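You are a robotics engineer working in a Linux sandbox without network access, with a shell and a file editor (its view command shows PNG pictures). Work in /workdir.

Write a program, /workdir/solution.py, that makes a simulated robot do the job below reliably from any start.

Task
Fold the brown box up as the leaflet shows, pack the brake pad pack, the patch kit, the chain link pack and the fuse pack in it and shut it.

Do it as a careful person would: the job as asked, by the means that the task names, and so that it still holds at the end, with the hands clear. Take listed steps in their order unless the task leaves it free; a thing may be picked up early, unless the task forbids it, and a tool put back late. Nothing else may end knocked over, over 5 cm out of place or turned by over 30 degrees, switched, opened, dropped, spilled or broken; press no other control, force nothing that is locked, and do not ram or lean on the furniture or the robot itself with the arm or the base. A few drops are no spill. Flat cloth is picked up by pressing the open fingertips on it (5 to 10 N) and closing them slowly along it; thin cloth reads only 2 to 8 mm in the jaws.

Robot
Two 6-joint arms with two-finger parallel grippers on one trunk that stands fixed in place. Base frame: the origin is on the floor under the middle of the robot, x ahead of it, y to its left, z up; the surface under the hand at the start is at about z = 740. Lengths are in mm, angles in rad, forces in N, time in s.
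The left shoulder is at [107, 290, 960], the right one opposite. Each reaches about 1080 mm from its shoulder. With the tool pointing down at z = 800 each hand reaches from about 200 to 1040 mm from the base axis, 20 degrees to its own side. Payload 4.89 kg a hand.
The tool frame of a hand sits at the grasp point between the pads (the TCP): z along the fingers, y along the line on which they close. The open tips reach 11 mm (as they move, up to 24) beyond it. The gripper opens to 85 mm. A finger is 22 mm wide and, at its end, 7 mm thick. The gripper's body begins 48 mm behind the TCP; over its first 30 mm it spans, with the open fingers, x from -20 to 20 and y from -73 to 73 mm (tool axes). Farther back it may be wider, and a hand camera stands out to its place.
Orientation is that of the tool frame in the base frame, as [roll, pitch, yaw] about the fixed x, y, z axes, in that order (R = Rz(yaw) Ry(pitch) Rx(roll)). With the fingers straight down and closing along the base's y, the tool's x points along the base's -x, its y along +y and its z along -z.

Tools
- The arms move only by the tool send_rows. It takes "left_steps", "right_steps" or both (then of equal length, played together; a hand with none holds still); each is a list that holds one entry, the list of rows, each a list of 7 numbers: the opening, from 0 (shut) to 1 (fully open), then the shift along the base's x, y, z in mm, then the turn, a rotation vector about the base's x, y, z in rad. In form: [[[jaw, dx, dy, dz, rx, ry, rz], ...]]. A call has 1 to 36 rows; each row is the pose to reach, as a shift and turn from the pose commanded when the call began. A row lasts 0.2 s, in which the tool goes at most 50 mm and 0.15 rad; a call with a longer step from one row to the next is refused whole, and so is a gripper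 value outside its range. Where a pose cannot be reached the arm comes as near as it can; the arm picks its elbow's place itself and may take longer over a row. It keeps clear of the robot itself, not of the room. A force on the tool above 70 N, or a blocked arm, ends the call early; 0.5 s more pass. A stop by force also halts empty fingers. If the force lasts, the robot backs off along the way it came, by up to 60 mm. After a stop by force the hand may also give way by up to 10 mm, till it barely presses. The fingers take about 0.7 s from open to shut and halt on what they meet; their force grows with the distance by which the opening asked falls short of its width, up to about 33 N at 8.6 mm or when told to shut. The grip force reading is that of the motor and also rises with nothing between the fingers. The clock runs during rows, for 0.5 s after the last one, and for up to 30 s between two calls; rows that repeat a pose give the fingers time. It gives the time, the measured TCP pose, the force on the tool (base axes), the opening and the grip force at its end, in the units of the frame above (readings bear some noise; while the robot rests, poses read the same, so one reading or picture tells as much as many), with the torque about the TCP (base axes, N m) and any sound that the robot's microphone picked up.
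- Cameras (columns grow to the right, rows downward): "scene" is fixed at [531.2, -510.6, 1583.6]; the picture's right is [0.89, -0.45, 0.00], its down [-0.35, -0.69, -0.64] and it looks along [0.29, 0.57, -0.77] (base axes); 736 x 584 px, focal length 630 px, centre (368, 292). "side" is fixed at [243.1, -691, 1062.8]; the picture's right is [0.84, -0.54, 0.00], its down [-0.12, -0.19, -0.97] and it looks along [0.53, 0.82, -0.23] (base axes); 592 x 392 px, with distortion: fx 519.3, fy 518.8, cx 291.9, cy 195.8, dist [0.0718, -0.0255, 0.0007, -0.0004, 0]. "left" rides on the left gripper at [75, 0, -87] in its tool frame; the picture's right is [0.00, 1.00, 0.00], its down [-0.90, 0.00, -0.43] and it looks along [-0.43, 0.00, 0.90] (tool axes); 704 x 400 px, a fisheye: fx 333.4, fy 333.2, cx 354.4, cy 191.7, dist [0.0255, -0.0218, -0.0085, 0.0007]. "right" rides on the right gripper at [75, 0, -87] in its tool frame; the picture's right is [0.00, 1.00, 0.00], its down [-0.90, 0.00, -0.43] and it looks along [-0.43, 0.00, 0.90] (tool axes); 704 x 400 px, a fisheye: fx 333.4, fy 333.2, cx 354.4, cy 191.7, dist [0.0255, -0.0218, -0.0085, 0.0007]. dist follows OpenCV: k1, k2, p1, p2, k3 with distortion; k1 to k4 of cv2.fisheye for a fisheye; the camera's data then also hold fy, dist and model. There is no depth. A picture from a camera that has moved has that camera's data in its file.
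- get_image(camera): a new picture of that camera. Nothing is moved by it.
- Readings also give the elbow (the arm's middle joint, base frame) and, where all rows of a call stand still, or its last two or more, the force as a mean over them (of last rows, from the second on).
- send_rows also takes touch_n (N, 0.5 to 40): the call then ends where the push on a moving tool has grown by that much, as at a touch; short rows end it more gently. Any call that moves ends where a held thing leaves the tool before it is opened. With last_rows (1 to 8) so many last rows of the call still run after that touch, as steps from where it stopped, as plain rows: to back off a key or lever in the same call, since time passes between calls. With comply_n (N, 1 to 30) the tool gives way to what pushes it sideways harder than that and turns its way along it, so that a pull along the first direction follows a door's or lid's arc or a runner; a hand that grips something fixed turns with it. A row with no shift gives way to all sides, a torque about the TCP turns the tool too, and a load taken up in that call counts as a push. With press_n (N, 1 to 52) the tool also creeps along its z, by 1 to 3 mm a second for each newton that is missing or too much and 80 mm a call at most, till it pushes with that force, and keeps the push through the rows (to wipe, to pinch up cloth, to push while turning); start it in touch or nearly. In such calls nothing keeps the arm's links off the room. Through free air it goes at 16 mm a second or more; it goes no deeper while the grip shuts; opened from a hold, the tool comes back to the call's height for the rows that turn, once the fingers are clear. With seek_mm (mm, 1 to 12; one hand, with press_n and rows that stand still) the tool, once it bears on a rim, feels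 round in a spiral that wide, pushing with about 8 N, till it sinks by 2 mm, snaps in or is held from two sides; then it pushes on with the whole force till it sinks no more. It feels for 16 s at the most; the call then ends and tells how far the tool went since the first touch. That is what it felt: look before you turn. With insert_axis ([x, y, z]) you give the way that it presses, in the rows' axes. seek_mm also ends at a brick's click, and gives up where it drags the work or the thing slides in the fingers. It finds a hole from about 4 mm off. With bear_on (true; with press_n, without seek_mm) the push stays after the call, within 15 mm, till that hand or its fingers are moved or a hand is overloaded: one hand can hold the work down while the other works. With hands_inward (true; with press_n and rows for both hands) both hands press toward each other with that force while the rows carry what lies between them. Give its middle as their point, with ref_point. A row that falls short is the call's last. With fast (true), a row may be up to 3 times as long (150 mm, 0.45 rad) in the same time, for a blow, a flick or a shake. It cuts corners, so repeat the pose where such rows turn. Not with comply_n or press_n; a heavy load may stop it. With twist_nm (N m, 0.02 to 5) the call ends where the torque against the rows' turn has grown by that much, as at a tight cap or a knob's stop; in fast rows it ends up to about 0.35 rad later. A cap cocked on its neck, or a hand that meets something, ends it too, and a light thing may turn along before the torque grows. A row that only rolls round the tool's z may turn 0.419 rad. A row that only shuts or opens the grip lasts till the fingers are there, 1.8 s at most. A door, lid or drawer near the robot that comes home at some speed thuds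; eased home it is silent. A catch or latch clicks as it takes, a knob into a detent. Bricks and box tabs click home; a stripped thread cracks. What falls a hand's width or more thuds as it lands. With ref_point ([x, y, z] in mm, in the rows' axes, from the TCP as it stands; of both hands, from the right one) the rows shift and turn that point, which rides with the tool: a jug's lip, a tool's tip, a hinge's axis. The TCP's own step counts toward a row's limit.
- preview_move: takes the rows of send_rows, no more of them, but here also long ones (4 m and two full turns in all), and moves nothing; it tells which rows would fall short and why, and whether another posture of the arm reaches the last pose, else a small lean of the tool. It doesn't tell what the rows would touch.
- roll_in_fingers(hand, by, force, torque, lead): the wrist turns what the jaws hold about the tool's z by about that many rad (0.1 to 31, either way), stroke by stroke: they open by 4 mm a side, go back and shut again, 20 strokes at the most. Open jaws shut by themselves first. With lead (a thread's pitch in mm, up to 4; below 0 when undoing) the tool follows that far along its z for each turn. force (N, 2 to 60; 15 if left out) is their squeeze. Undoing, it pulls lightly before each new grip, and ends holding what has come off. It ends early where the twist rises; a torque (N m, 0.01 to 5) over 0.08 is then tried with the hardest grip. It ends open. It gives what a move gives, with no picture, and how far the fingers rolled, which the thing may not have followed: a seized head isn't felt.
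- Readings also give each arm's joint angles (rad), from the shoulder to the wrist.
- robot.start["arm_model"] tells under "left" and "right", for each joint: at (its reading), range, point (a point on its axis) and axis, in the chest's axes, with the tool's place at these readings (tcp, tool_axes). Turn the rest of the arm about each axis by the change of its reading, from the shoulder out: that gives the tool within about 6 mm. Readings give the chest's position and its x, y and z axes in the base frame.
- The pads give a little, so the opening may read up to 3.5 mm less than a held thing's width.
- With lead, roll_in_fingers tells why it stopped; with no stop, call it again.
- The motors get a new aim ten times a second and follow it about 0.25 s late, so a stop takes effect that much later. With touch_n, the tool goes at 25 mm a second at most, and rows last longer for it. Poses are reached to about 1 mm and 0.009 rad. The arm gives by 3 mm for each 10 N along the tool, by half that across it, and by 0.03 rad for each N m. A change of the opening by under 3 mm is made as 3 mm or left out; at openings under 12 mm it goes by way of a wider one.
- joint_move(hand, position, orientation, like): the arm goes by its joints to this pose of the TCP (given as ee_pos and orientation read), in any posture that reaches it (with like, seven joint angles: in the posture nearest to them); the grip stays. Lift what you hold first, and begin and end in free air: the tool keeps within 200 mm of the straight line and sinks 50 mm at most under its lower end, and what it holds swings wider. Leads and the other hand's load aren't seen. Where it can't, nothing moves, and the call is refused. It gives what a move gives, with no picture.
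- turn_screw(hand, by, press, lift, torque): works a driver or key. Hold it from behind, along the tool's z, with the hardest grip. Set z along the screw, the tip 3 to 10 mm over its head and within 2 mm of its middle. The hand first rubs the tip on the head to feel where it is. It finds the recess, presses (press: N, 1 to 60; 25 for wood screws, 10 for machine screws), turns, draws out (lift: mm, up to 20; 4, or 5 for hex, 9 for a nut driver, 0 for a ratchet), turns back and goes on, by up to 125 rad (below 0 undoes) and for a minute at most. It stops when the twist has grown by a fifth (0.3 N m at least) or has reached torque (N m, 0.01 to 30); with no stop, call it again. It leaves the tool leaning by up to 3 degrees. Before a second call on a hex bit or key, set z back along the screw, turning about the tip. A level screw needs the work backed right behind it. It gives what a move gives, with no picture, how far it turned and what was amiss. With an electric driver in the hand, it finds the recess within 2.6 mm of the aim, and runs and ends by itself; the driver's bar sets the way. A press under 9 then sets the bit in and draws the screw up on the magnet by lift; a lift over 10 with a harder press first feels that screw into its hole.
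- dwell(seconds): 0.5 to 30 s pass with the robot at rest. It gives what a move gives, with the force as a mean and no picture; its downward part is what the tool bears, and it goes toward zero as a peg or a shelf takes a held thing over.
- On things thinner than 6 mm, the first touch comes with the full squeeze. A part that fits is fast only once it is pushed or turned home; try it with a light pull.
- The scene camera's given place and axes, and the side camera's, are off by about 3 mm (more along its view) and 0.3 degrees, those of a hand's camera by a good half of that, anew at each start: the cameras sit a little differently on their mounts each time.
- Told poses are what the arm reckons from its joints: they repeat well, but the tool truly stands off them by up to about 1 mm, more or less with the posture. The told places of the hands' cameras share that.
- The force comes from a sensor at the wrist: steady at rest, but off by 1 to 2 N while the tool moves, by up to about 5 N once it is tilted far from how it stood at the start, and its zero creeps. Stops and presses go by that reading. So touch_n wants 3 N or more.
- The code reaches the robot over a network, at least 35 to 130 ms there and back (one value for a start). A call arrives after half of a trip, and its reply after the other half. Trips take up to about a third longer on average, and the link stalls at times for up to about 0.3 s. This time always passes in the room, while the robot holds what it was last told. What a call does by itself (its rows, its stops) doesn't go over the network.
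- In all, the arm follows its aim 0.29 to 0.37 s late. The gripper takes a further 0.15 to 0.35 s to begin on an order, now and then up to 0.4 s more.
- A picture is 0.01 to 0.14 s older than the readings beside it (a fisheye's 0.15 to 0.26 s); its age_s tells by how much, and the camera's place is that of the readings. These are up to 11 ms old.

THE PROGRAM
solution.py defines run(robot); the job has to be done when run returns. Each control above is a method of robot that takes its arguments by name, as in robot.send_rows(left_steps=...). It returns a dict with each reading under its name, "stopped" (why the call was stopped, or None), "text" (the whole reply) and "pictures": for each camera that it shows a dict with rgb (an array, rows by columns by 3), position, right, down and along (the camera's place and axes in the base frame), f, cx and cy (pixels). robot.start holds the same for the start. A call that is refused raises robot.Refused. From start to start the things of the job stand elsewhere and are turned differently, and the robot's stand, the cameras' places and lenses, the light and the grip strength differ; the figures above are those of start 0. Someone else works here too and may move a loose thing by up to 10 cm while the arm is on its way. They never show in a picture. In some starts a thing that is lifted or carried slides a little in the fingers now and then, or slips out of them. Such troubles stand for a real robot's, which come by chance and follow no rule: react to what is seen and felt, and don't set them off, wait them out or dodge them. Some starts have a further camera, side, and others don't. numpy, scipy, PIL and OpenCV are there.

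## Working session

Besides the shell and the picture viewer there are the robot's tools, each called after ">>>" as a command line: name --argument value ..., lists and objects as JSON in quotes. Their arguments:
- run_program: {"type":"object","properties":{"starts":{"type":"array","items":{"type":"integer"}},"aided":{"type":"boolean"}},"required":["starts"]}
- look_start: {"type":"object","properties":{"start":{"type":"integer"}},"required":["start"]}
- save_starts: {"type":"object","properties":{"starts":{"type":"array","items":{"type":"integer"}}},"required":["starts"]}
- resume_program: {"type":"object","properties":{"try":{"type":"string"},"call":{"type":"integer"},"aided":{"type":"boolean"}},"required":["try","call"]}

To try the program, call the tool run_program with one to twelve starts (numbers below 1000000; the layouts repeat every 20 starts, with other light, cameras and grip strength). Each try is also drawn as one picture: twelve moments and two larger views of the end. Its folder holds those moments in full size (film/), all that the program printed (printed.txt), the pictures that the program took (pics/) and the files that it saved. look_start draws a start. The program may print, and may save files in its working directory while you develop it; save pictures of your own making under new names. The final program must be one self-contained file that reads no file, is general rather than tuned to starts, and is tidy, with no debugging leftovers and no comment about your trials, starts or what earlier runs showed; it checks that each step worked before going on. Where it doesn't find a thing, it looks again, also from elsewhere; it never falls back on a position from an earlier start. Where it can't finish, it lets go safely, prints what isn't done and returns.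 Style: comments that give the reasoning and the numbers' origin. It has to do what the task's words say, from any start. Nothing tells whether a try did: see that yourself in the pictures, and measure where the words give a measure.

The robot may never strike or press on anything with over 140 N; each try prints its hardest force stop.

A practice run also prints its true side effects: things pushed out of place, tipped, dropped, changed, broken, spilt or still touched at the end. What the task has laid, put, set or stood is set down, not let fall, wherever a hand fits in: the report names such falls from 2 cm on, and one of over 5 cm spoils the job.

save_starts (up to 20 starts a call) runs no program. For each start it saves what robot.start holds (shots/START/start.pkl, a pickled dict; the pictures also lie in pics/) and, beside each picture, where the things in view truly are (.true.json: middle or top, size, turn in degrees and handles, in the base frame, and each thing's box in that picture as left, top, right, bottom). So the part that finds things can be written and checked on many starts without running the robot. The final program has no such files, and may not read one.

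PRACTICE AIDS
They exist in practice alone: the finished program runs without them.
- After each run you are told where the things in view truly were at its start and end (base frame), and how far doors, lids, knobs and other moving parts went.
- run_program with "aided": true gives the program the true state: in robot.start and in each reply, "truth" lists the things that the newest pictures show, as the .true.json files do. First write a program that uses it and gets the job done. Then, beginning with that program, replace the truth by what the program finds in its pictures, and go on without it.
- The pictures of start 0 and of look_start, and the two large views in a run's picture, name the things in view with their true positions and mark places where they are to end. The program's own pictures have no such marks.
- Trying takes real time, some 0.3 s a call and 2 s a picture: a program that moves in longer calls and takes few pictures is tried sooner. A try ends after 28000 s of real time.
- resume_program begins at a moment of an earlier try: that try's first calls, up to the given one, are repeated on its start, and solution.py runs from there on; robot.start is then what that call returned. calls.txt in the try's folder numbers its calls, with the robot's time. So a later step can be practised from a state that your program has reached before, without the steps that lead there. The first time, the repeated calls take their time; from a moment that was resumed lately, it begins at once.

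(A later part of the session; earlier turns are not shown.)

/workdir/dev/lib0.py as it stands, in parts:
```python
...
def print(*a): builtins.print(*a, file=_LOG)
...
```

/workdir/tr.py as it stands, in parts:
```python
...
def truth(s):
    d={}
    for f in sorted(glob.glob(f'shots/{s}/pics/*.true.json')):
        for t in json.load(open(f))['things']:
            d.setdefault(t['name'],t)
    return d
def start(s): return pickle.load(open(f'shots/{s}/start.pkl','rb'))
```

View /workdir/v/a.png

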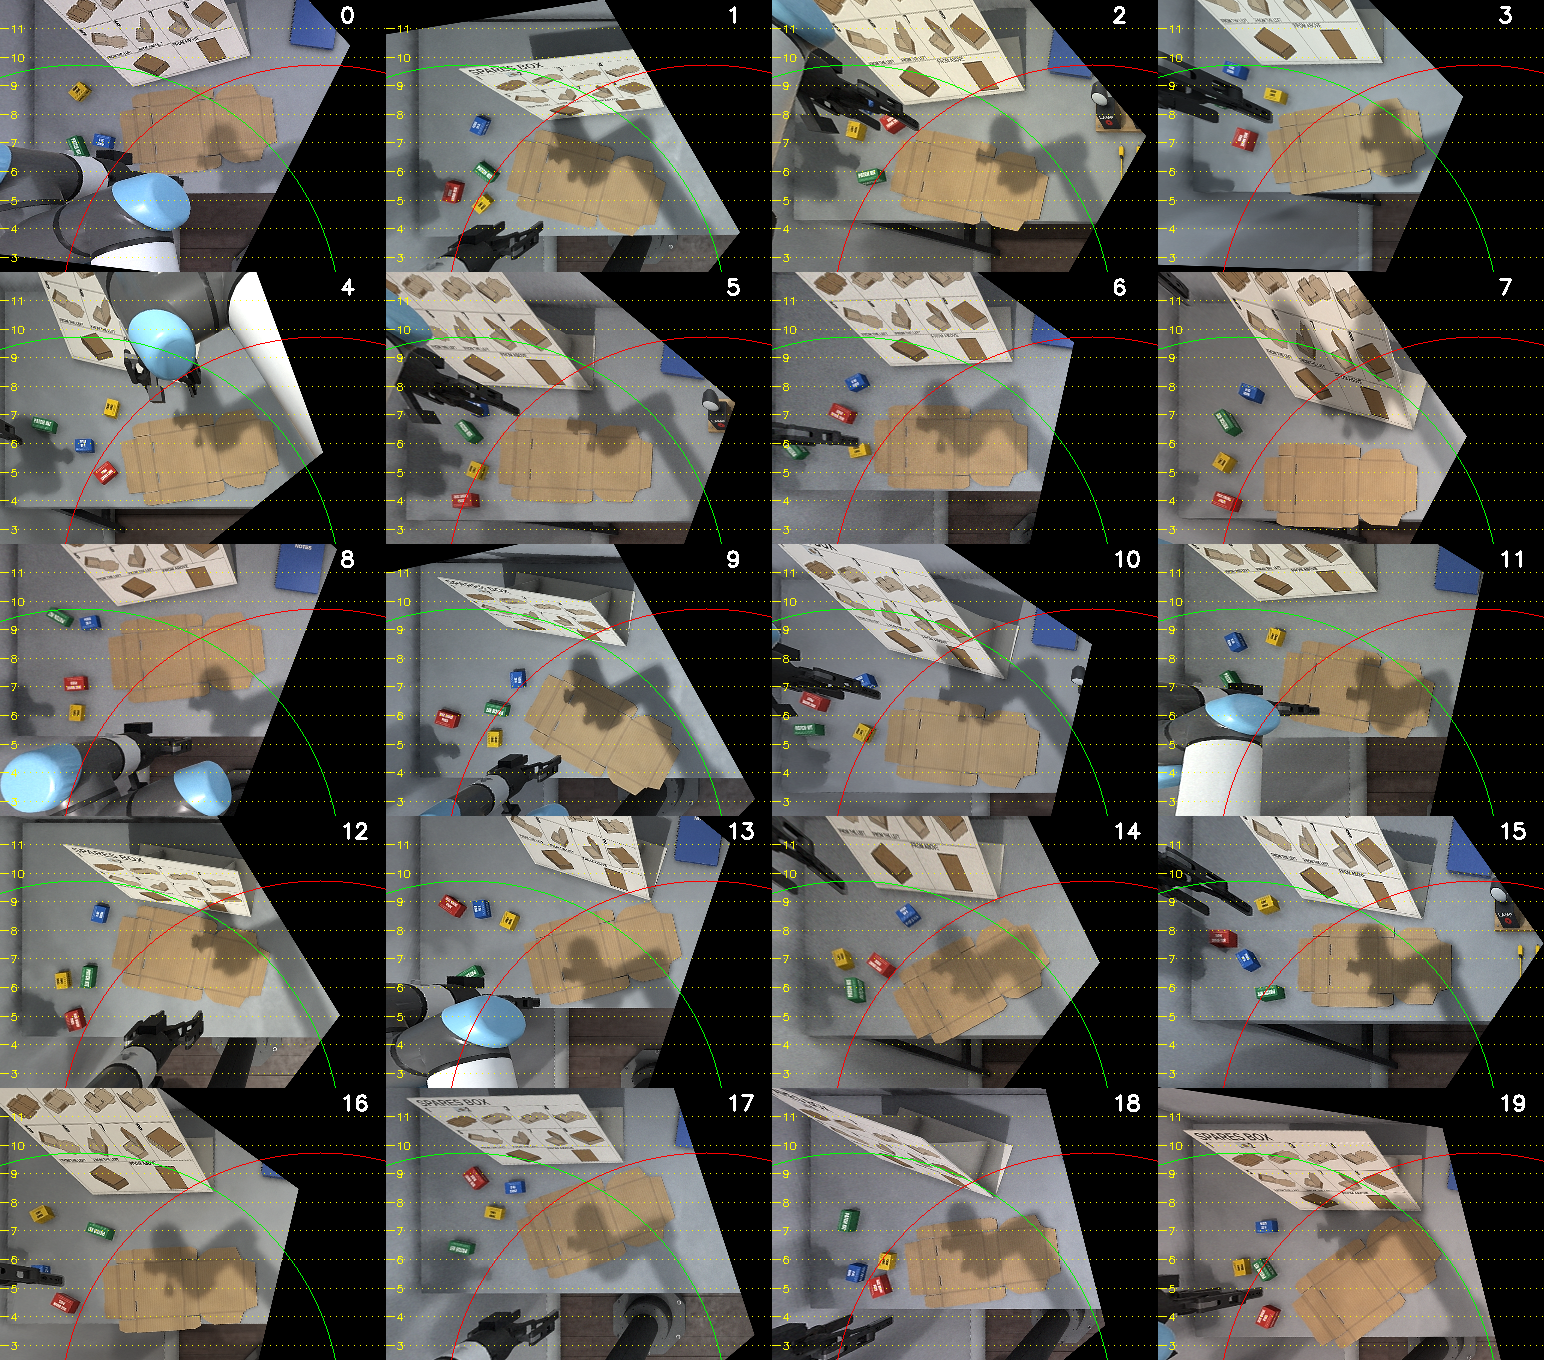

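```bash
cd /workdir && ls && cat dev/lib0.py
```

```text
dev
lg
pics
runs
shots
solution.py
start0
tr.py
v
import json, math, time
import numpy as np
import cv2
from scipy.spatial.transform import Rotation as Rot

def rpy2R(o): return Rot.from_euler('xyz', o).as_matrix()
def rv(v): return Rot.from_rotvec(v).as_matrix()
def logR(R): return Rot.from_matrix(R).as_rotvec()
def unit(v):
    v = np.asarray(v, float); return v / np.linalg.norm(v)
def frame(z, x):
    z = unit(z); x = np.asarray(x, float); x = unit(x - z * (x @ z))
    return np.column_stack([x, np.cross(z, x), z])

class Rig:
    def __init__(s, robot):
        s.r = robot; s.last = robot.start
        s.p = {}; s.R = {}; s.jaw = {}
        for h in ('left', 'right'):
            s.sync(h); s.jaw[h] = min(1.0, s.last[h + '_opening'] / 85.0)
    def sync(s, h):
        s.p[h] = np.array(s.last[h + '_ee_pos'], float); s.R[h] = rpy2R(s.last[h + '_orientation'])
    def pos(s, h): return np.array(s.last[h + '_ee_pos'], float)
    def force(s, h): return np.array(s.last[h + '_force'], float)
    def dens(s, h, way, step, turn):
        out = []; p, R, j = s.p[h], s.R[h], s.jaw[h]
        for w in way:
            q = p if w[0] is None else np.asarray(w[0], float)
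            Q = R if w[1] is None else w[1]
            j = j if len(w) < 3 or w[2] is None else w[2]
            d = logR(Q @ R.T)
            n = max(1, math.ceil(max(np.linalg.norm(q - p) / step, np.linalg.norm(d) / turn)))
            out += [(p + (q - p) * i / n, rv(d * i / n) @ R, j) for i in range(1, n + 1)]
            p, R = q, Q
        return out
    def go(s, left=None, right=None, step=40, turn=0.14, again=0, **kw):
        P = {h: s.dens(h, w, step, turn) for h, w in (('left', left), ('right', right)) if w}
        n = max(len(v) for v in P.values())
        for v in P.values(): v += [v[-1]] * (n - len(v))
        for a in range(0, n, 36):
            args = {h + '_steps': [[[float(j)] + [float(x) for x in p - s.p[h]] + [float(x) for x in logR(R @ s.R[h].T)] for p, R, j in v[a:a + 36]]] for h, v in P.items()}
            s.last = s.r.send_rows(**args, **kw)
            for h, v in P.items():
                s.p[h], s.R[h], s.jaw[h] = v[a:a + 36][-1]
                if s.last['stopped'] or kw.get('press_n') or kw.get('comply_n'): s.sync(h)
            if s.last['stopped']:
                print('STOP', s.last['stopped'])
                if 'left the tool' in s.last['stopped'] and again < 3:
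                    import re
                    k = a + int(re.search(r'row (\d+)', s.last['stopped']).group(1)) - 1
                    return s.go(**{h: v[k:] for h, v in P.items()}, step=step, turn=turn, again=again + 1, **kw)
                break
        return s.last
    def pic(s, cam):
        r = s.r.get_image(camera=cam); s.rep = r
        return r['pictures'][cam]

Z = np.array([0, 0, 1.])
def ext(w):
    return 11 + math.sqrt(57.5 ** 2 - (37 - (85.4 - w) / 2) ** 2) - 44
class Box:
    def __init__(s, c, yaw):
        s.o = np.array([c[0], c[1], 740.]); s.yaw = yaw; s.R = rv([0, 0, yaw])
    def P(s, u, v, z): return s.o + s.R @ np.array([u, v, z], float)
    def D(s, u, v, z): return s.R @ np.array([u, v, z], float)
    def inv(s, p): return s.R.T @ (np.asarray(p, float) - s.o)
def tr(rep):
    t = rep.get('truth', [])
    if isinstance(t, dict): t = t['things']
    return {x['name']: x for x in t}
def truebox(rep):
    T = tr(rep); b = T['brown box']; c = np.array(b['centre'][:2])
    yaw = math.radians(b['yaw'] + 180); yaw = (yaw + math.pi) % (2 * math.pi) - math.pi
    return Box(c, yaw)
def angs(rep):
    T = tr(rep)
    s = ' '.join('%s=%.0f' % (''.join(w[0] for w in n.split()[2:]) + n[-1], t['now']) for n, t in sorted(T.items()) if 'now' in t and 'brown' in n)
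    if 'brown box' in T: s += ' box %s %s tilt %s' % (T['brown box']['centre'], T['brown box']['yaw'], T['brown box'].get('tilt'))
    return s
def tcp(tip, R, w=0): return np.asarray(tip, float) - R[:, 2] * ext(w)
import builtins
_LOG = open('log.txt', 'w', buffering=1)
def print(*a): builtins.print(*a, file=_LOG)
np.set_printoptions(suppress=True, linewidth=200)
def ang(rep, *keys):
    T = tr(rep)
    s = ' '.join('%s=%s' % (k, ('%.1f' % T['brown box ' + k]['now']) if 'brown box ' + k in T else '?') for k in keys)
    if 'brown box' in T: s += ' box %s %s t%s' % (T['brown box']['centre'], T['brown box']['yaw'], T['brown box'].get('tilt'))
    return s

def truebox(rep, old=None):
    T = tr(rep)
    if 'brown box' not in T: return old
    b = T['brown box']; c = np.array(b['centre'][:2])
    yaw = math.radians(b['yaw'] + 180); yaw = (yaw + math.pi) % (2 * math.pi) - math.pi
    M = {'back wall': (0, -86.5), 'front wall': (0, 86.5), 'left side': (96.5, 0), 'right side': (-96.5, 0)}
    A = [(0, 0)]; Bp = [c]
    for k, m in M.items():
        if 'brown box ' + k in T: A.append(m); Bp.append(T['brown box ' + k]['pivot'][:2])
    A = np.array(A, float); Bp = np.array(Bp, float)
    if len(A) >= 3:
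        a = A - A.mean(0); q = Bp - Bp.mean(0)
        y2 = math.atan2((a[:, 0] * q[:, 1] - a[:, 1] * q[:, 0]).sum(), (a * q).sum())
        yaw = float(np.clip(y2, yaw - 0.008, yaw + 0.008))
    R = rv([0, 0, yaw])[:2, :2]
    return Box((Bp - A @ R.T).mean(0), yaw)
SH = {'right side': 'Sn', 'left side': 'Sf', 'right front ear': 'Enf', 'left front ear': 'Eff', 'right back ear': 'Enb', 'left back ear': 'Efb', 'front wall': 'FW', 'wall top': 'WT', 'inner wall': 'IW', 'back wall': 'BW', 'lid': 'LID', 'lid flap': 'FL', 'right lid wing': 'Wn', 'left lid wing': 'Wf'}
def allang(rep):
    T = tr(rep)
    s = ' '.join('%s=%.0f' % (v, T['brown box ' + k]['now']) for k, v in SH.items() if 'brown box ' + k in T and abs(T['brown box ' + k]['now']) > 0.7)
    if 'brown box' in T: s += ' |%d %d %d y%d t%s' % (*T['brown box']['centre'], (T['brown box']['yaw'] + 360) % 360 - 180, T['brown box'].get('tilt'))
    return s
OTHER = {'left': 'right', 'right': 'left'}
class Job(Rig):
    def __init__(s, robot):
        Rig.__init__(s, robot); s.B = truebox(robot.start)
    def upd(s): s.B = truebox(s.last, s.B)
    def tip(s, h):
        return s.B.inv(s.pos(h) + rpy2R(s.last[h + '_orientation'])[:, 2] * ext(min(85.4, max(0, s.last[h + '_opening']))))
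    def log(s, tag, h):
        extra = [l for l in s.last['text'].split('\n') if not l.startswith(('t:', 'left', 'right', 'chest'))]
        print(tag, h[0], s.tip(h).round(1), 'w%.1f' % s.last[h + '_opening'], 'F', (s.B.R.T @ s.force(h)).round(1), allang(s.last), *[e[:150] for e in extra if 'force on the tool changed' not in e])
    def ori(s, cam, lean=(0, 0)):
        """cam: box-frame azimuth (deg) of tool x; lean: body leans toward (u, v) by degrees"""
        a = math.radians(cam); R = frame(-Z, [math.cos(a), math.sin(a), 0])
        return s.B.R @ rv(np.radians([-lean[1], lean[0], 0])) @ R
    def W(s, u, v, z, R, w=0):
        return (tcp(s.B.P(u, v, z), R, w), R, min(1, w / 85))
    def mv(s, h, way, **kw): return s.go(**{h: way}, **kw)
    def up(s, h, z=130):
        s.mv(h, [(s.p[h] + Z * max(25, z - s.tip(h)[2] + 10), None)]); s.sync(h)
    def hold(s, h, u, v, cam=180, w=85, n=45, lean=(0, 0)):
        R = s.ori(cam, lean)
        s.mv(h, [s.W(u, v, 130, R, w), s.W(u, v, 8, R, w)])
        s.mv(h, [(None, None)] * 4, press_n=n, bear_on=True); s.log('hold', h)
    def flap(s, h, hinge, out, L, cam, deep=175, push=20):
        """friction lift + fold. hinge (u,v), out unit (u,v)"""
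        R = s.ori(cam); hinge = np.array(hinge, float); out = np.array(out, float)
        def at(d, z): return s.W(*(hinge + out * (d + 11)), z, R)
        s.mv(h, [at(L + 8, 130), at(L + 8, 6)]); s.sync(h)
        s.mv(h, [at(L + 8, -4)], touch_n=3, step=2); s.log('table', h)
        z0 = s.tip(h)[2] + 0.2
        s.mv(h, [at(L + 8, z0), at(L - 20, z0)], touch_n=push, step=3); s.log('edge', h)
        s.mv(h, [(None, None)] * 2); s.log('edge2', h)
        d0 = (s.tip(h)[:2] - hinge) @ out - 11
        dc = (s.B.inv(s.p[h])[:2] - hinge) @ out - 11
        print('d0', round(d0, 1), 'dc', round(dc, 1))
        hinge = hinge + out * (d0 - L)
        sq = 6
        def arc(a):
            t = math.radians(a); return at((L - sq) * math.cos(t) - 1.5 * math.sin(t / 2), z0 + (L - sq) * math.sin(t))
        s.mv(h, [arc(a) for a in (0, 0, 5, 10, 15, 20, 25, 30, 37, 44, 51, 58, 65, 72)], step=8); s.log('lifted', h)
        s.mv(h, [at(L * .3, L + 12), at(L + 5, L + 8), at(L + 5, 8)], step=15); s.log('released', h)
        r = 0.65 * L
        s.mv(h, [at(L * .83, 8), at(L * .5, .42 * L), at(0, r)] + [at(r * math.cos(t), 3 + r * math.sin(t)) for t in np.radians([110, 130, 150])], step=6); s.log('150', h)
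        t = math.radians(deep)
        s.mv(h, [at(r * math.cos(t), 3 + 8 * math.sin(t)), (None, None)], step=4); s.log('flat', h)
        s.mv(h, [at(-r, r), at(0, r + 5), at(L * .6, r + 5), at(L * .6, 130)], step=12); s.log('rest', h)
    def ear(s, h, su, sv):
        R = s.ori(90 * sv)
        def at(a, b, w, z=18):
            # inner finger's pad face a mm inward of the side, finger's middle b mm beyond the ear's hinge
            return s.W(su * (96.5 - a + w / 2), sv * (83.3 + b), z, R, w)
        s.mv(h, [at(-20, 42, 60, 130), at(-20, 42, 60)]); s.log('ear0', h)
        s.mv(h, [at(10, 42, 60), at(25, 30, 60)], step=6); s.log('ear1', h)
        s.mv(h, [at(30, 10, 60), at(28, -10, 56), at(22, -22, 44)], step=6); s.log('ear2', h)
        s.mv(h, [at(12, -28, 24), at(8, -28, 14), at(3, -28, 3), at(1.5, -28, 0), (None, None), (None, None)], step=4); s.log('ear3', h)
        s.mv(h, [at(12, -28, 24), at(12, -28, 24), at(12, -28, 24, 130)], step=20); s.log('ear4', h)
```

```bash
cd /workdir && cat dev/job.py && for f in e3 e4 e5 e6 e7_ok; do echo "#### $f"; cat dev/$f.py; done
```

```text
class Job2(Job):
    def W2(s, u, v, z, R, w, y=0, x=0):
        return (s.B.P(u, v, z) - R @ np.array([x, y, ext(w)]), R, min(1, w / 85))
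    def wait(s, t): s.last = s.r.dwell(seconds=t)
    def lift(s, h, hinge, out, L, cam, top=72, sq=8):
        R = s.ori(cam); hinge = np.array(hinge, float); out = np.array(out, float)
        def at(d, z): return s.W(*(hinge + out * (d + 11)), z, R)
        s.mv(h, [at(L + 8, 130), at(L + 8, 6)]); s.sync(h)
        s.mv(h, [at(L + 8, -4)], touch_n=3, step=2)
        z0 = s.tip(h)[2] + 0.3
        s.mv(h, [at(L + 8, z0), at(L - 20, z0)], touch_n=12, step=3); s.log('edge', h)
        d0 = (s.tip(h)[:2] - hinge) @ out - 11
        hinge = hinge + out * (d0 - L)
        def arc(a):
            t = math.radians(a); return at((L - sq) * math.cos(t) - 1.5 * math.sin(t / 2), z0 + (L - sq * (1 - a / 200)) * math.sin(t))
        s.mv(h, [arc(a) for a in [0, 0] + list(np.arange(5, top + 1, 5))], step=8); s.log('lifted', h)
        s.wait(2)
        s.mv(h, [at(L * .3, L + 12), at(L + 5, L + 8), at(L + 5, 8)], step=15); s.log('released', h)
        return at
    def over(s, h, at, L, deep):
        r = 0.82 * L
        def corner(a):
            t = math.radians(a); return at(r * math.cos(t) + 1.5 * math.sin(t), 1.5 + r * math.sin(t) - 1.5 * math.cos(t))
        s.mv(h, [at(L * .83, 8), at(L * .66, .3 * L), at(L * .42, .55 * L)] + [corner(a) for a in list(range(90, deep, 10)) + [deep]], step=6); s.log('deep', h)
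        s.wait(6); s.log('held', h)
        s.mv(h, [corner(a) for a in (130, 110, 90, 70)] + [at(L * .6, L * .7), at(L * .6, 130)], step=12); s.log('rest', h)
    def ear(s, h, su, sv, gap=25):
        R = s.ori(90 * sv)
        def at(a, b, w, z=18):
            return s.W(su * (96.5 - a + w / 2), sv * (83.3 + b), z, R, w)
        s.mv(h, [at(-38, 42, 50, 130), at(-38, 42, 50)])
        s.mv(h, [at(10, 42, 50), at(25, 32, 50), at(34, 12, 50), at(34, -15, 50), at(32, -33, 44), at(gap, -33, gap + 1.5), (None, None), (None, None)], step=6)
        s.wait(6); s.log('ear held', h)
        s.mv(h, [at(a, -33, a + 1.5) for a in range(gap, 70, 5)] + [(None, None)] * 2 + [at(66, -33, 72), at(66, -33, 72, 130)], step=20); s.log('ear rest', h)
    def front(s, h):
        at = s.lift(h, (0, 142), (0, 1), 48, 90)
        s.mv(h, [at(40, 8), at(32, 15), at(20, 24), at(0, 26), at(-26, 26)], step=6); s.wait(4); s.log('f held', h)
        s.mv(h, [at(10, 26), at(10, 130)], step=12); s.log('f rest', h)
    def haul(s, h):
        R = s.ori(180)
        s.mv(h, [s.W(0, 146, 130, R, 50), s.W(0, 146, 25, R, 50)])
        s.mv(h, [s.W(0, 144, 25, R, 0)] + [(None, None)] * 5); s.log('grip', h)
        def arc(a):
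            t = math.radians(a); k = a / 9
            return s.W(0, 86.5 + 55.6 * math.cos(t) - 23.5 * math.sin(math.radians(k)), 1.5 + 55.6 * math.sin(t) + 23.5, s.ori(180, (0, -k)), 0)
        for a0 in (0, 30, 60):
            s.mv(h, [arc(a) for a in range(a0 + 5, a0 + 31, 5)]); s.log('haul', h)
        s.mv(h, [arc(94)]); s.wait(5); s.log('haul held', h)
        s.pic('right')
        s.mv(h, [arc(a) for a in (85, 75, 65)]); s.log('haul back', h)
        s.mv(h, [(None, None, 0.7)] * 4 + [(s.p[h] + 70 * Z, None)]); s.log('haul rest', h)
    def roll(s, h):
        R = s.ori(180, (0, 35)); w = 39
        def outer(v, z, R, w): return s.W2(0, v, z, R, w, w / 2)
        s.mv(h, [outer(180, 140, R, w), outer(180, 42, R, w)]); s.log('r0', h)
        for v, z in ((150, 42), (130, 41), (115, 40), (100, 39), (87, 38)):
            s.mv(h, [outer(v, z, R, w)], step=6); s.log('r1', h)
        s.pic('right')
        for phi, w, z in ((27, 39, 32), (18, 37, 27), (10, 32, 24), (4, 22, 22), (0, 14, 22), (0, 0, 22)):
            s.mv(h, [outer(87 if w else 83.5, z, s.ori(180, (0, phi)), w), (None, None), (None, None)], step=6, turn=0.05); s.log('r2', h)
        s.pic('right')
        s.wait(3); s.log('r held', h)
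        R = s.ori(180)
        s.mv(h, [outer(95, 26, R, 30), (None, None), (None, None), outer(95, 130, R, 30)], step=15); s.log('r rest', h)
#### e3
def run(robot):
    g = Job2(robot)
    g.mv('right', [g.W(-150, -150, 200, g.ori(180))])
    g.hold('left', 75, 25)
    g.over('right', g.lift('right', (-96.5, 0), (-1, 0), 49, 180), 49, 158)
    g.mv('right', [g.W(-100, -220, 160, g.ori(180))])
    g.up('left'); g.upd()
    g.mv('left', [g.W(160, 100, 160, g.ori(180))])
    g.hold('right', -60, -35)
    g.over('left', g.lift('left', (96.5, 10), (1, 0), 49, 180), 49, 158)
    g.up('right'); g.upd()
    g.hold('left', 0, 150, cam=90, n=15)
    g.ear('right', -1, -1)
    g.ear('right', 1, -1)
    g.up('left'); g.upd()
    g.hold('right', 0, -190, n=15)
    g.pic('scene')
    g.ear('left', -1, 1)
    g.ear('left', 1, 1)
    g.up('right'); g.upd()
    g.mv('left', [g.W(0, 210, 160, g.ori(90))])
    g.hold('right', 0, -45, cam=-90)
    g.pic('scene'); g.pic('right')
    g.front('left')
    g.pic('scene'); g.pic('right')
    g.upd()
    g.haul('left')
    g.roll('left')
    g.pic('scene'); g.pic('right'); print(allang(g.rep))
#### e4
def run(robot):
    g = Job2(robot)
    g.B = Box((550, 73), math.radians(9.6)); g.upd()
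    h = 'left'; U = -30; LU = -20
    def O(phi): return g.B.R @ rv([-math.radians(phi), 0, 0]) @ g.B.R.T @ g.ori(180, (LU, 0))
    R = O(35); w = 39
    def outer(v, z, R, w): return g.W2(U, v, z, R, w, w / 2)
    g.mv(h, [outer(165, 140, R, w), outer(165, 46, R, w)]); g.log('r0', h)
    g.mv(h, [outer(v, z, R, w) for v, z in ((150, 42), (130, 41), (115, 40), (100, 39), (87, 38))], step=6); g.log('r1', h)
    for phi, w, z in ((27, 39, 32), (18, 37, 27), (10, 32, 24), (4, 22, 22), (0, 14, 20), (0, 8, 20)):
        for k in range(2):
            g.mv(h, [outer(87.5 if w > 10 else 86.5, z, O(phi), w), (None, None), (None, None)], step=6, turn=0.05); g.log('r2', h)
            if not g.last['stopped']: break
    g.up('right')
    Rr = g.ori(-90, (8, 0))
    g.mv('right', [g.W(62, -60, 130, Rr)])
    g.mv('right', [g.W(62, 81, 100, Rr), g.W(62, 81, 64, Rr)]); g.log('above', 'right')
    g.pic('scene'); g.pic('side'); g.pic('left')
    for z in range(57, 36, -3):
        g.mv('right', [g.W(62, 81, z, Rr), (None, None)], step=3); g.log('press', 'right')
        if g.force('right')[2] > 45: break
    g.wait(2); g.log('held', 'right')
    for w in (11, 14):
        g.mv(h, [(None, None, w / 85)] * 6); g.log('ease', h); g.log('ease', 'right')
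    g.pic('left')
    g.up('right'); g.log('r up', h)
    g.mv(h, [(None, None, .4)] * 4); g.log('open', h)
    g.up(h); g.log('up', h)
    g.pic('scene'); g.pic('side'); print(allang(g.rep))
#### e5
def run(robot):
    g = Job2(robot)
    g.B = Box((552, 73), math.radians(10)); g.upd()
    g.mv('left', [g.W(0, 200, 200, g.ori(180))])
    g.mv('right', [g.W(0, -230, 170, g.ori(180, (0, 0)), 85)])
    g.pic('right'); g.pic('scene')
    g.mv('right', [g.W(-160, -230, 160, g.ori(180))])
    g.hold('left', 85, -225)
    g.over('right', g.lift('right', (-92, -230), (-1, 0), 41, 180), 41, 160)
    g.mv('right', [g.W(-100, -330, 160, g.ori(180))])
    g.up('left'); g.upd()
    g.mv('left', [g.W(170, -200, 160, g.ori(180))])
    g.hold('right', -66, -245)
    g.over('left', g.lift('left', (92, -225), (1, 0), 41, 180), 41, 160)
    g.mv('left', [g.W(100, -50, 160, g.ori(90))])
    g.up('right'); g.upd()
    g.mv('right', [g.W(0, -350, 160, g.ori(-90))])
    g.pic('scene')
    g.hold('left', 0, -116, cam=90)
    at = g.lift('right', (0, -298.7), (0, -1), 40.3, -90)
    L = 40.3; r = .82 * L
    def corner(a):
        t = math.radians(a); return at(r * math.cos(t) + 1.5 * math.sin(t), 1.5 + r * math.sin(t) - 1.5 * math.cos(t))
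    g.mv('right', [at(L * .83, 8), at(L * .66, .3 * L), at(L * .42, .55 * L)] + [corner(a) for a in (90, 100, 110)], step=6); g.log('deep', 'right')
    g.wait(6)
    g.mv('right', [corner(a) for a in (90, 70, 55)] + [at(L * .8, L * .8), at(L * .8, 130)], step=12); g.log('rest', 'right')
    g.up('left'); g.upd()
    g.hold('left', 0, 40, cam=90, n=25)
    g.pic('scene')
    h = 'right'; R = g.ori(180)
    g.mv(h, [g.W(0, -306, 130, R, 55), g.W(0, -306, 17, R, 55)])
    g.mv(h, [g.W(0, -298.7, 17, R, 0)] + [(None, None)] * 5); g.log('grip', h)
    def arc(a):
        t = math.radians(a); k = a * .4
        return g.W(0, -86.5 - 212.7 * math.cos(t) + 15.5 * math.sin(math.radians(k)), 1.5 + 212.7 * math.sin(t) + 15.5 * math.cos(math.radians(k)), g.ori(180, (0, k)), 0)
    for a0 in (0, 20, 40):
        g.mv(h, [arc(a) for a in range(a0 + 4, a0 + 21, 4)], step=15); g.log('haul', h)
    g.pic('scene')
    g.mv(h, [arc(a) for a in range(64, 81, 4)], step=15); g.log('haul', h)
    g.pic('scene')
    g.wait(5)
    g.mv(h, [arc(a) for a in range(76, 49, -4)], step=15); g.log('back', h)
    g.mv(h, [(None, None, .7)] * 4 + [(g.p[h] - 70 * g.R[h][:, 2], None)]); g.log('rest', h)
    g.pic('scene'); g.pic('side'); print(allang(g.rep))
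#### e6
def run(robot):
    g = Job2(robot)
    g.B = Box((554, 73), math.radians(10)); g.upd()
    g.hold('left', 0, -170, cam=90)
    at = g.lift('right', (0, -298.7), (0, -1), 40.3, -90)
    L = 40.3; r = .82 * L
    def corner(a):
        t = math.radians(a); return at(r * math.cos(t) + 1.5 * math.sin(t), 1.5 + r * math.sin(t) - 1.5 * math.cos(t))
    g.mv('right', [at(L * .83, 8), at(L * .66, .3 * L), at(L * .42, .55 * L)] + [corner(a) for a in (90, 100, 110)], step=6); g.log('deep', 'right')
    g.wait(6)
    g.mv('right', [corner(a) for a in (90, 70, 55)] + [at(L * .8, L * .8), at(L * .8, 130)], step=12); g.log('rest', 'right')
    g.up('left'); g.upd()
    g.hold('left', 0, 40, cam=90, n=25)
    g.pic('scene')
    h = 'right'; R = g.ori(180)
    g.mv(h, [g.W(0, -306, 130, R, 55), g.W(0, -306, 17, R, 55)])
    g.mv(h, [g.W(0, -298.7, 17, R, 0)] + [(None, None)] * 5); g.log('grip', h)
    def arc(a):
        t = math.radians(a); k = a * .4
        return g.W(0, -86.5 - 212.7 * math.cos(t) + 15.5 * math.sin(math.radians(k)), 1.5 + 212.7 * math.sin(t) + 15.5 * math.cos(math.radians(k)), g.ori(180, (0, k)), 0)
    for a0 in (0, 20, 40):
        g.mv(h, [arc(a) for a in range(a0 + 4, a0 + 21, 4)], step=15); g.log('haul', h)
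    g.pic('scene')
    g.mv(h, [arc(a) for a in range(64, 81, 4)], step=15); g.log('haul', h)
    g.pic('scene')
    g.wait(5)
    g.mv(h, [arc(a) for a in range(76, 49, -4)], step=15); g.log('back', h)
    g.mv(h, [(None, None, .7)] * 4 + [(g.p[h] - 70 * g.R[h][:, 2], None)]); g.log('rest', h)
    g.pic('scene'); g.pic('side'); print(allang(g.rep))
#### e7_ok
def run(robot):
    g = Job2(robot)
    g.B = Box((556, 72), math.radians(10)); g.upd()
    def face(v, z, lean, x=0): return g.W2(0, v, z, g.ori(90, (0, lean)), 0, 0, x)
    g.mv('left', [face(84, 49, 50, 11)], turn=.07)
    g.mv('left', [(None, None)] * 4, press_n=15, bear_on=True, insert_axis=[0, 0, -1])
    g.log('holder', 'left')
    h = 'right'; w = 85
    def push(v, z, phi, outer): return g.W2(0, v, z, g.ori(180, (0, -phi)), w, w / 2 + 7 * outer)
    def onlid(bw, lid, r, phi, outer):
        a = math.radians(bw); b = math.radians(bw + lid)
        return push(-86.5 - 49 * math.cos(a) - r * math.cos(b) + 1. * math.sin(b), 1.5 + 49 * math.sin(a) + r * math.sin(b) + 1. * math.cos(b), phi, outer)
    g.mv(h, [onlid(90, 0, 80, 30, 1)], step=10)
    for lid in (20, 40, 55, 66):
        g.mv(h, [onlid(90, lid - 10, 79, 28, lid < 70), onlid(90, lid, 79, 28, lid < 60)], step=8); g.log('lid %d' % lid, h)
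    g.pic('scene'); g.pic('left')
    g.mv('left', [face(84, 57, 50, 11), (None, None), (None, None), (None, None), face(130, 64, 50, 11)], step=10); g.log('let go', 'left')
    g.mv(h, [onlid(90, 70, 78, 28, 0)], step=5); g.log('lid 70', h)
    g.pic('left')
    g.mv('left', [face(120, 62, 10, -11)]); g.log('pre', 'left')
    g.pic('left')
    g.mv('left', [face(73.5, 62, 10, -11)], step=5); g.log('flap in', 'left')
    g.pic('scene'); g.pic('left')
    for zr in (72, 68, 64, 61):
        g.mv(h, [push(-13, zr, 28, 0)], step=3); g.log('down', h); g.log('down', 'left')
    g.mv('left', [face(100, 64, 10, -11), face(120, 100, 10, -11)], step=8); g.log('left away', h)
    for zr in (56, 52, 49, 46):
        g.mv(h, [push(-13, zr, 28, 0)], step=3); g.log('shut', h)
    g.wait(5); g.log('held', h)
    g.mv(h, [(g.p[h] + 20 * Z, None), (g.p[h] + 20 * Z - 80 * g.R[h][:, 2], None)], step=6); g.log('free', h)
    g.pic('scene'); g.pic('left')
    g.wait(20); g.log('later', h)
    g.pic('scene'); g.pic('side'); print(allang(g.rep))
```

View /workdir/v/a.png

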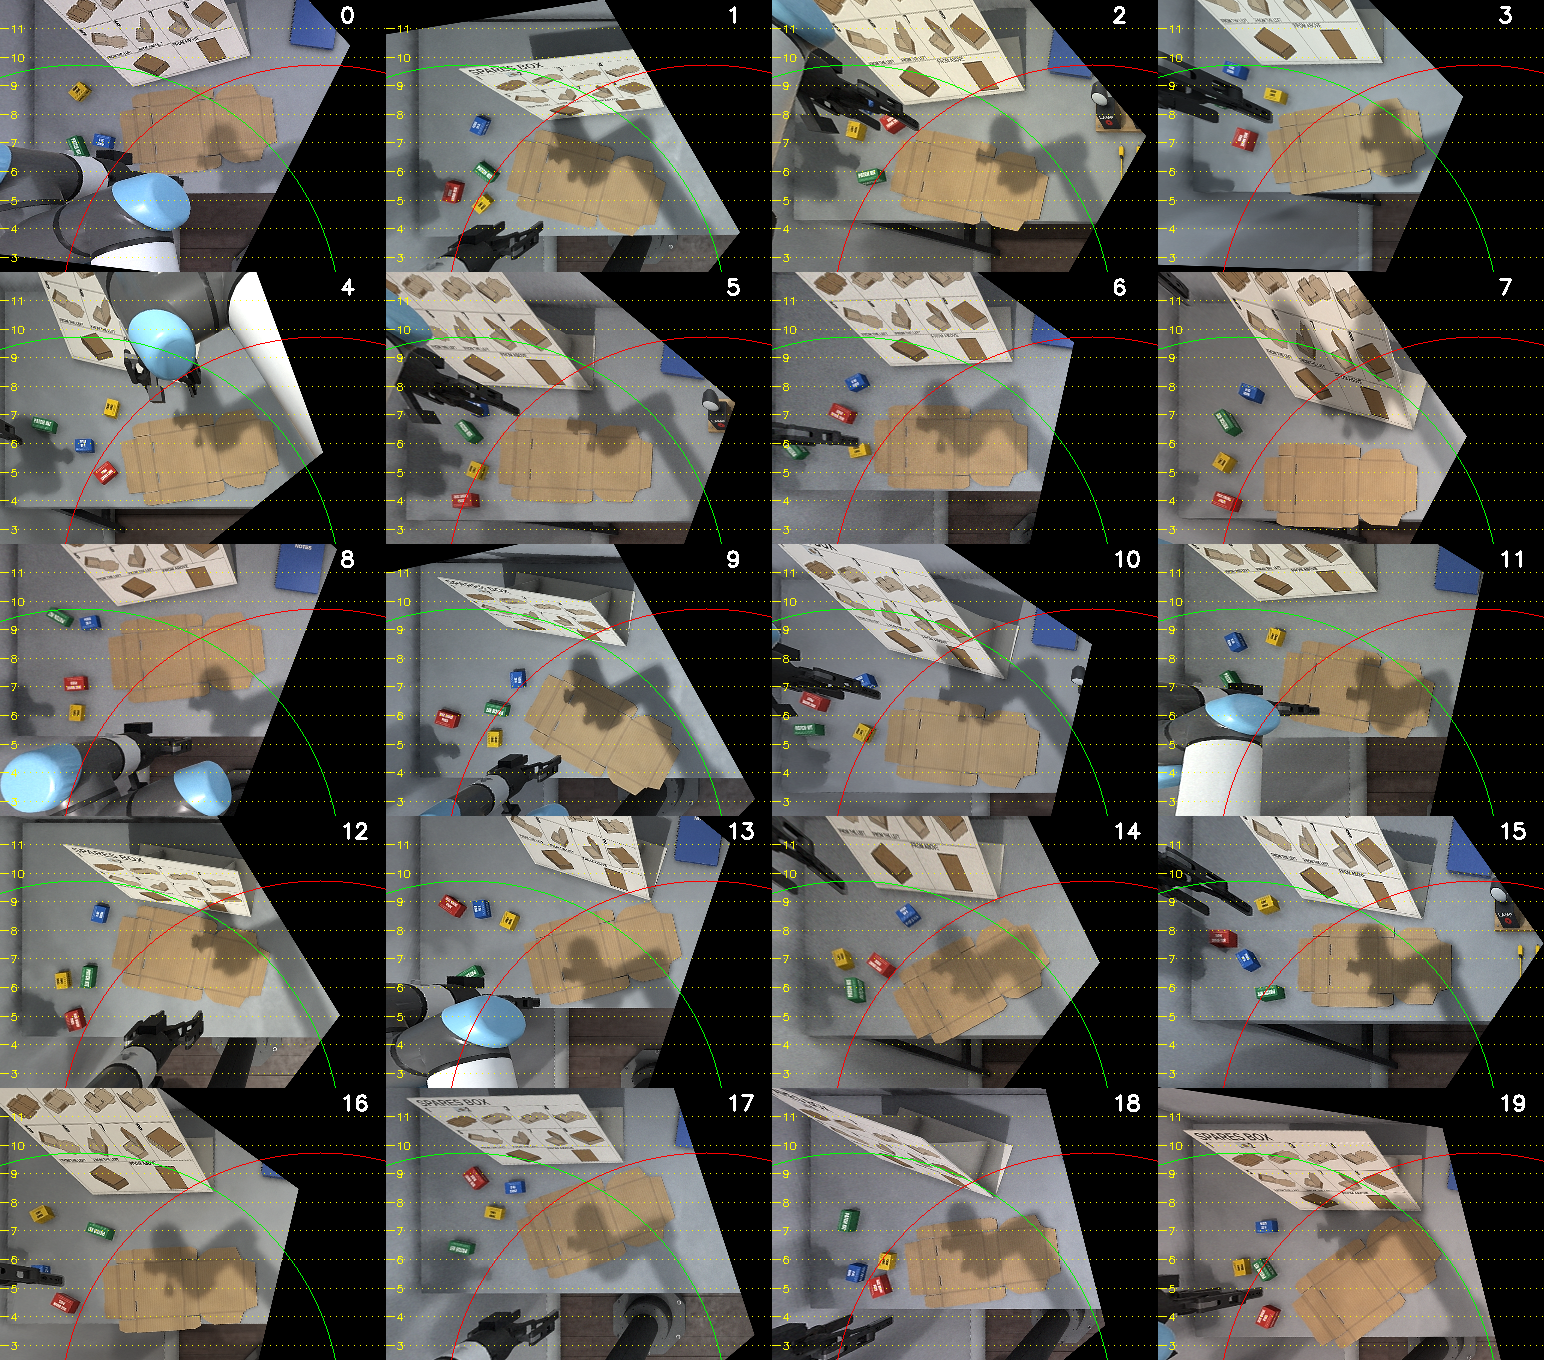

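View /workdir/start0/pics/000_scene.png

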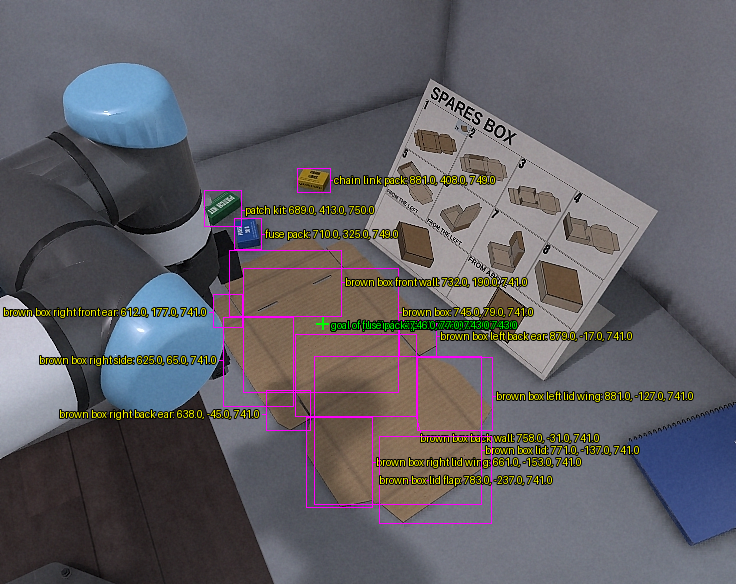

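```bash
cd /workdir && cat dev/cam.py tr.py dev/mont.py lg && ls runs runs/022 runs/022/pics shots/0 shots/0/pics && python3 -c "
from tr import *
import json
for t in truth(0): print(t)
s=start(0)
print(s.keys()); print(s['arm_model'])
print({k:(v if k!='rgb' else v.shape) for k,v in s['pictures']['right'].items()})
"
```

```text
import json, numpy as np, cv2
from PIL import Image
def load(path):
    p=json.load(open(path[:-4]+'.json'))
    for k in ('position','right','down','along','dist'):
        if k in p: p[k]=np.array(p[k],float)
    p['rgb']=np.array(Image.open(path).convert('RGB'))
    return p
def project(p,X):
    X=np.asarray(X,float)-p['position']
    x,y,z=X@p['right'],X@p['down'],X@p['along']
    fx=p['f'];fy=p.get('fy',fx);m=p.get('model')
    if m=='fisheye':
        r=np.hypot(x,y)+1e-9;t=np.arctan2(r,z);k=p['dist'];t2=t*t
        s=t*(1+t2*(k[0]+t2*(k[1]+t2*(k[2]+t2*k[3]))))/r
        a,b=x*s,y*s
    else:
        a,b=x/z,y/z
        if m:
            k=p['dist'];r2=a*a+b*b;s=1+r2*(k[0]+r2*(k[1]+r2*k[4]))
            a,b=a*s+2*k[2]*a*b+k[3]*(r2+2*a*a),b*s+k[2]*(r2+2*b*b)+2*k[3]*a*b
    return np.stack([fx*a+p['cx'],fy*b+p['cy']],-1)
def warp(p,o,u,v,ur,vr,res):
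    U,V=np.meshgrid(np.arange(ur[0],ur[1],res),np.arange(vr[0],vr[1],res))
    X=np.asarray(o)+U[...,None]*np.asarray(u)+V[...,None]*np.asarray(v)
    q=project(p,X).astype(np.float32)
    return cv2.remap(p['rgb'],q[...,0]-0.5,q[...,1]-0.5,cv2.INTER_CUBIC)
import json,glob,pickle,numpy as np
def truth(s):
    d={}
    for f in sorted(glob.glob(f'shots/{s}/pics/*.true.json')):
        for t in json.load(open(f))['things']:
            d.setdefault(t['name'],t)
    return d
def start(s): return pickle.load(open(f'shots/{s}/start.pkl','rb'))
import sys
from PIL import Image, ImageDraw
def mont(files,out,cols=2,scale=1.0,rot=0):
    ims=[Image.open(f).convert('RGB') for f in files]
    if rot: ims=[i.rotate(rot,expand=True) for i in ims]
    ims=[i.resize((int(i.width*scale),int(i.height*scale)),Image.LANCZOS) for i in ims]
    w=max(i.width for i in ims);h=max(i.height for i in ims)
    W=Image.new('RGB',(w*cols,h*((len(ims)+cols-1)//cols)))
    for k,i in enumerate(ims):
        ImageDraw.Draw(i).text((4,4),files[k].split('/')[-1],fill=(255,255,0))
        W.paste(i,((k%cols)*w,(k//cols)*h))
    W.save(out)
if __name__=='__main__':
    mont(sys.argv[4:],sys.argv[1],int(sys.argv[2]),float(sys.argv[3]))
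#!/bin/bash
d=$(ls -d /workdir/runs/* | tail -1); grep -v "force on the tool changed" $d/log.txt | cut -c1-${1:-220}
runs:
002_start0
003_start4
004_start4
005_start4
006_start4
007_start4
008_start4
009_start4
010_start4
011_start4
012_start4
013_start4
014_start4
015_start4
016_start4
017_start4
018_start4
019_start4
020_start4
021_start4
022_start4

shots/0:
pics
start.pkl

shots/0/pics:
000_left.json
000_left.png
000_left.true.json
000_right.json
000_right.png
000_right.true.json
000_scene.json
000_scene.png
000_scene.true.json
000_side.json
000_side.png
000_side.true.jsonls: cannot access 'runs/022': No such file or directory
ls: cannot access 'runs/022/pics': No such file or directory
```

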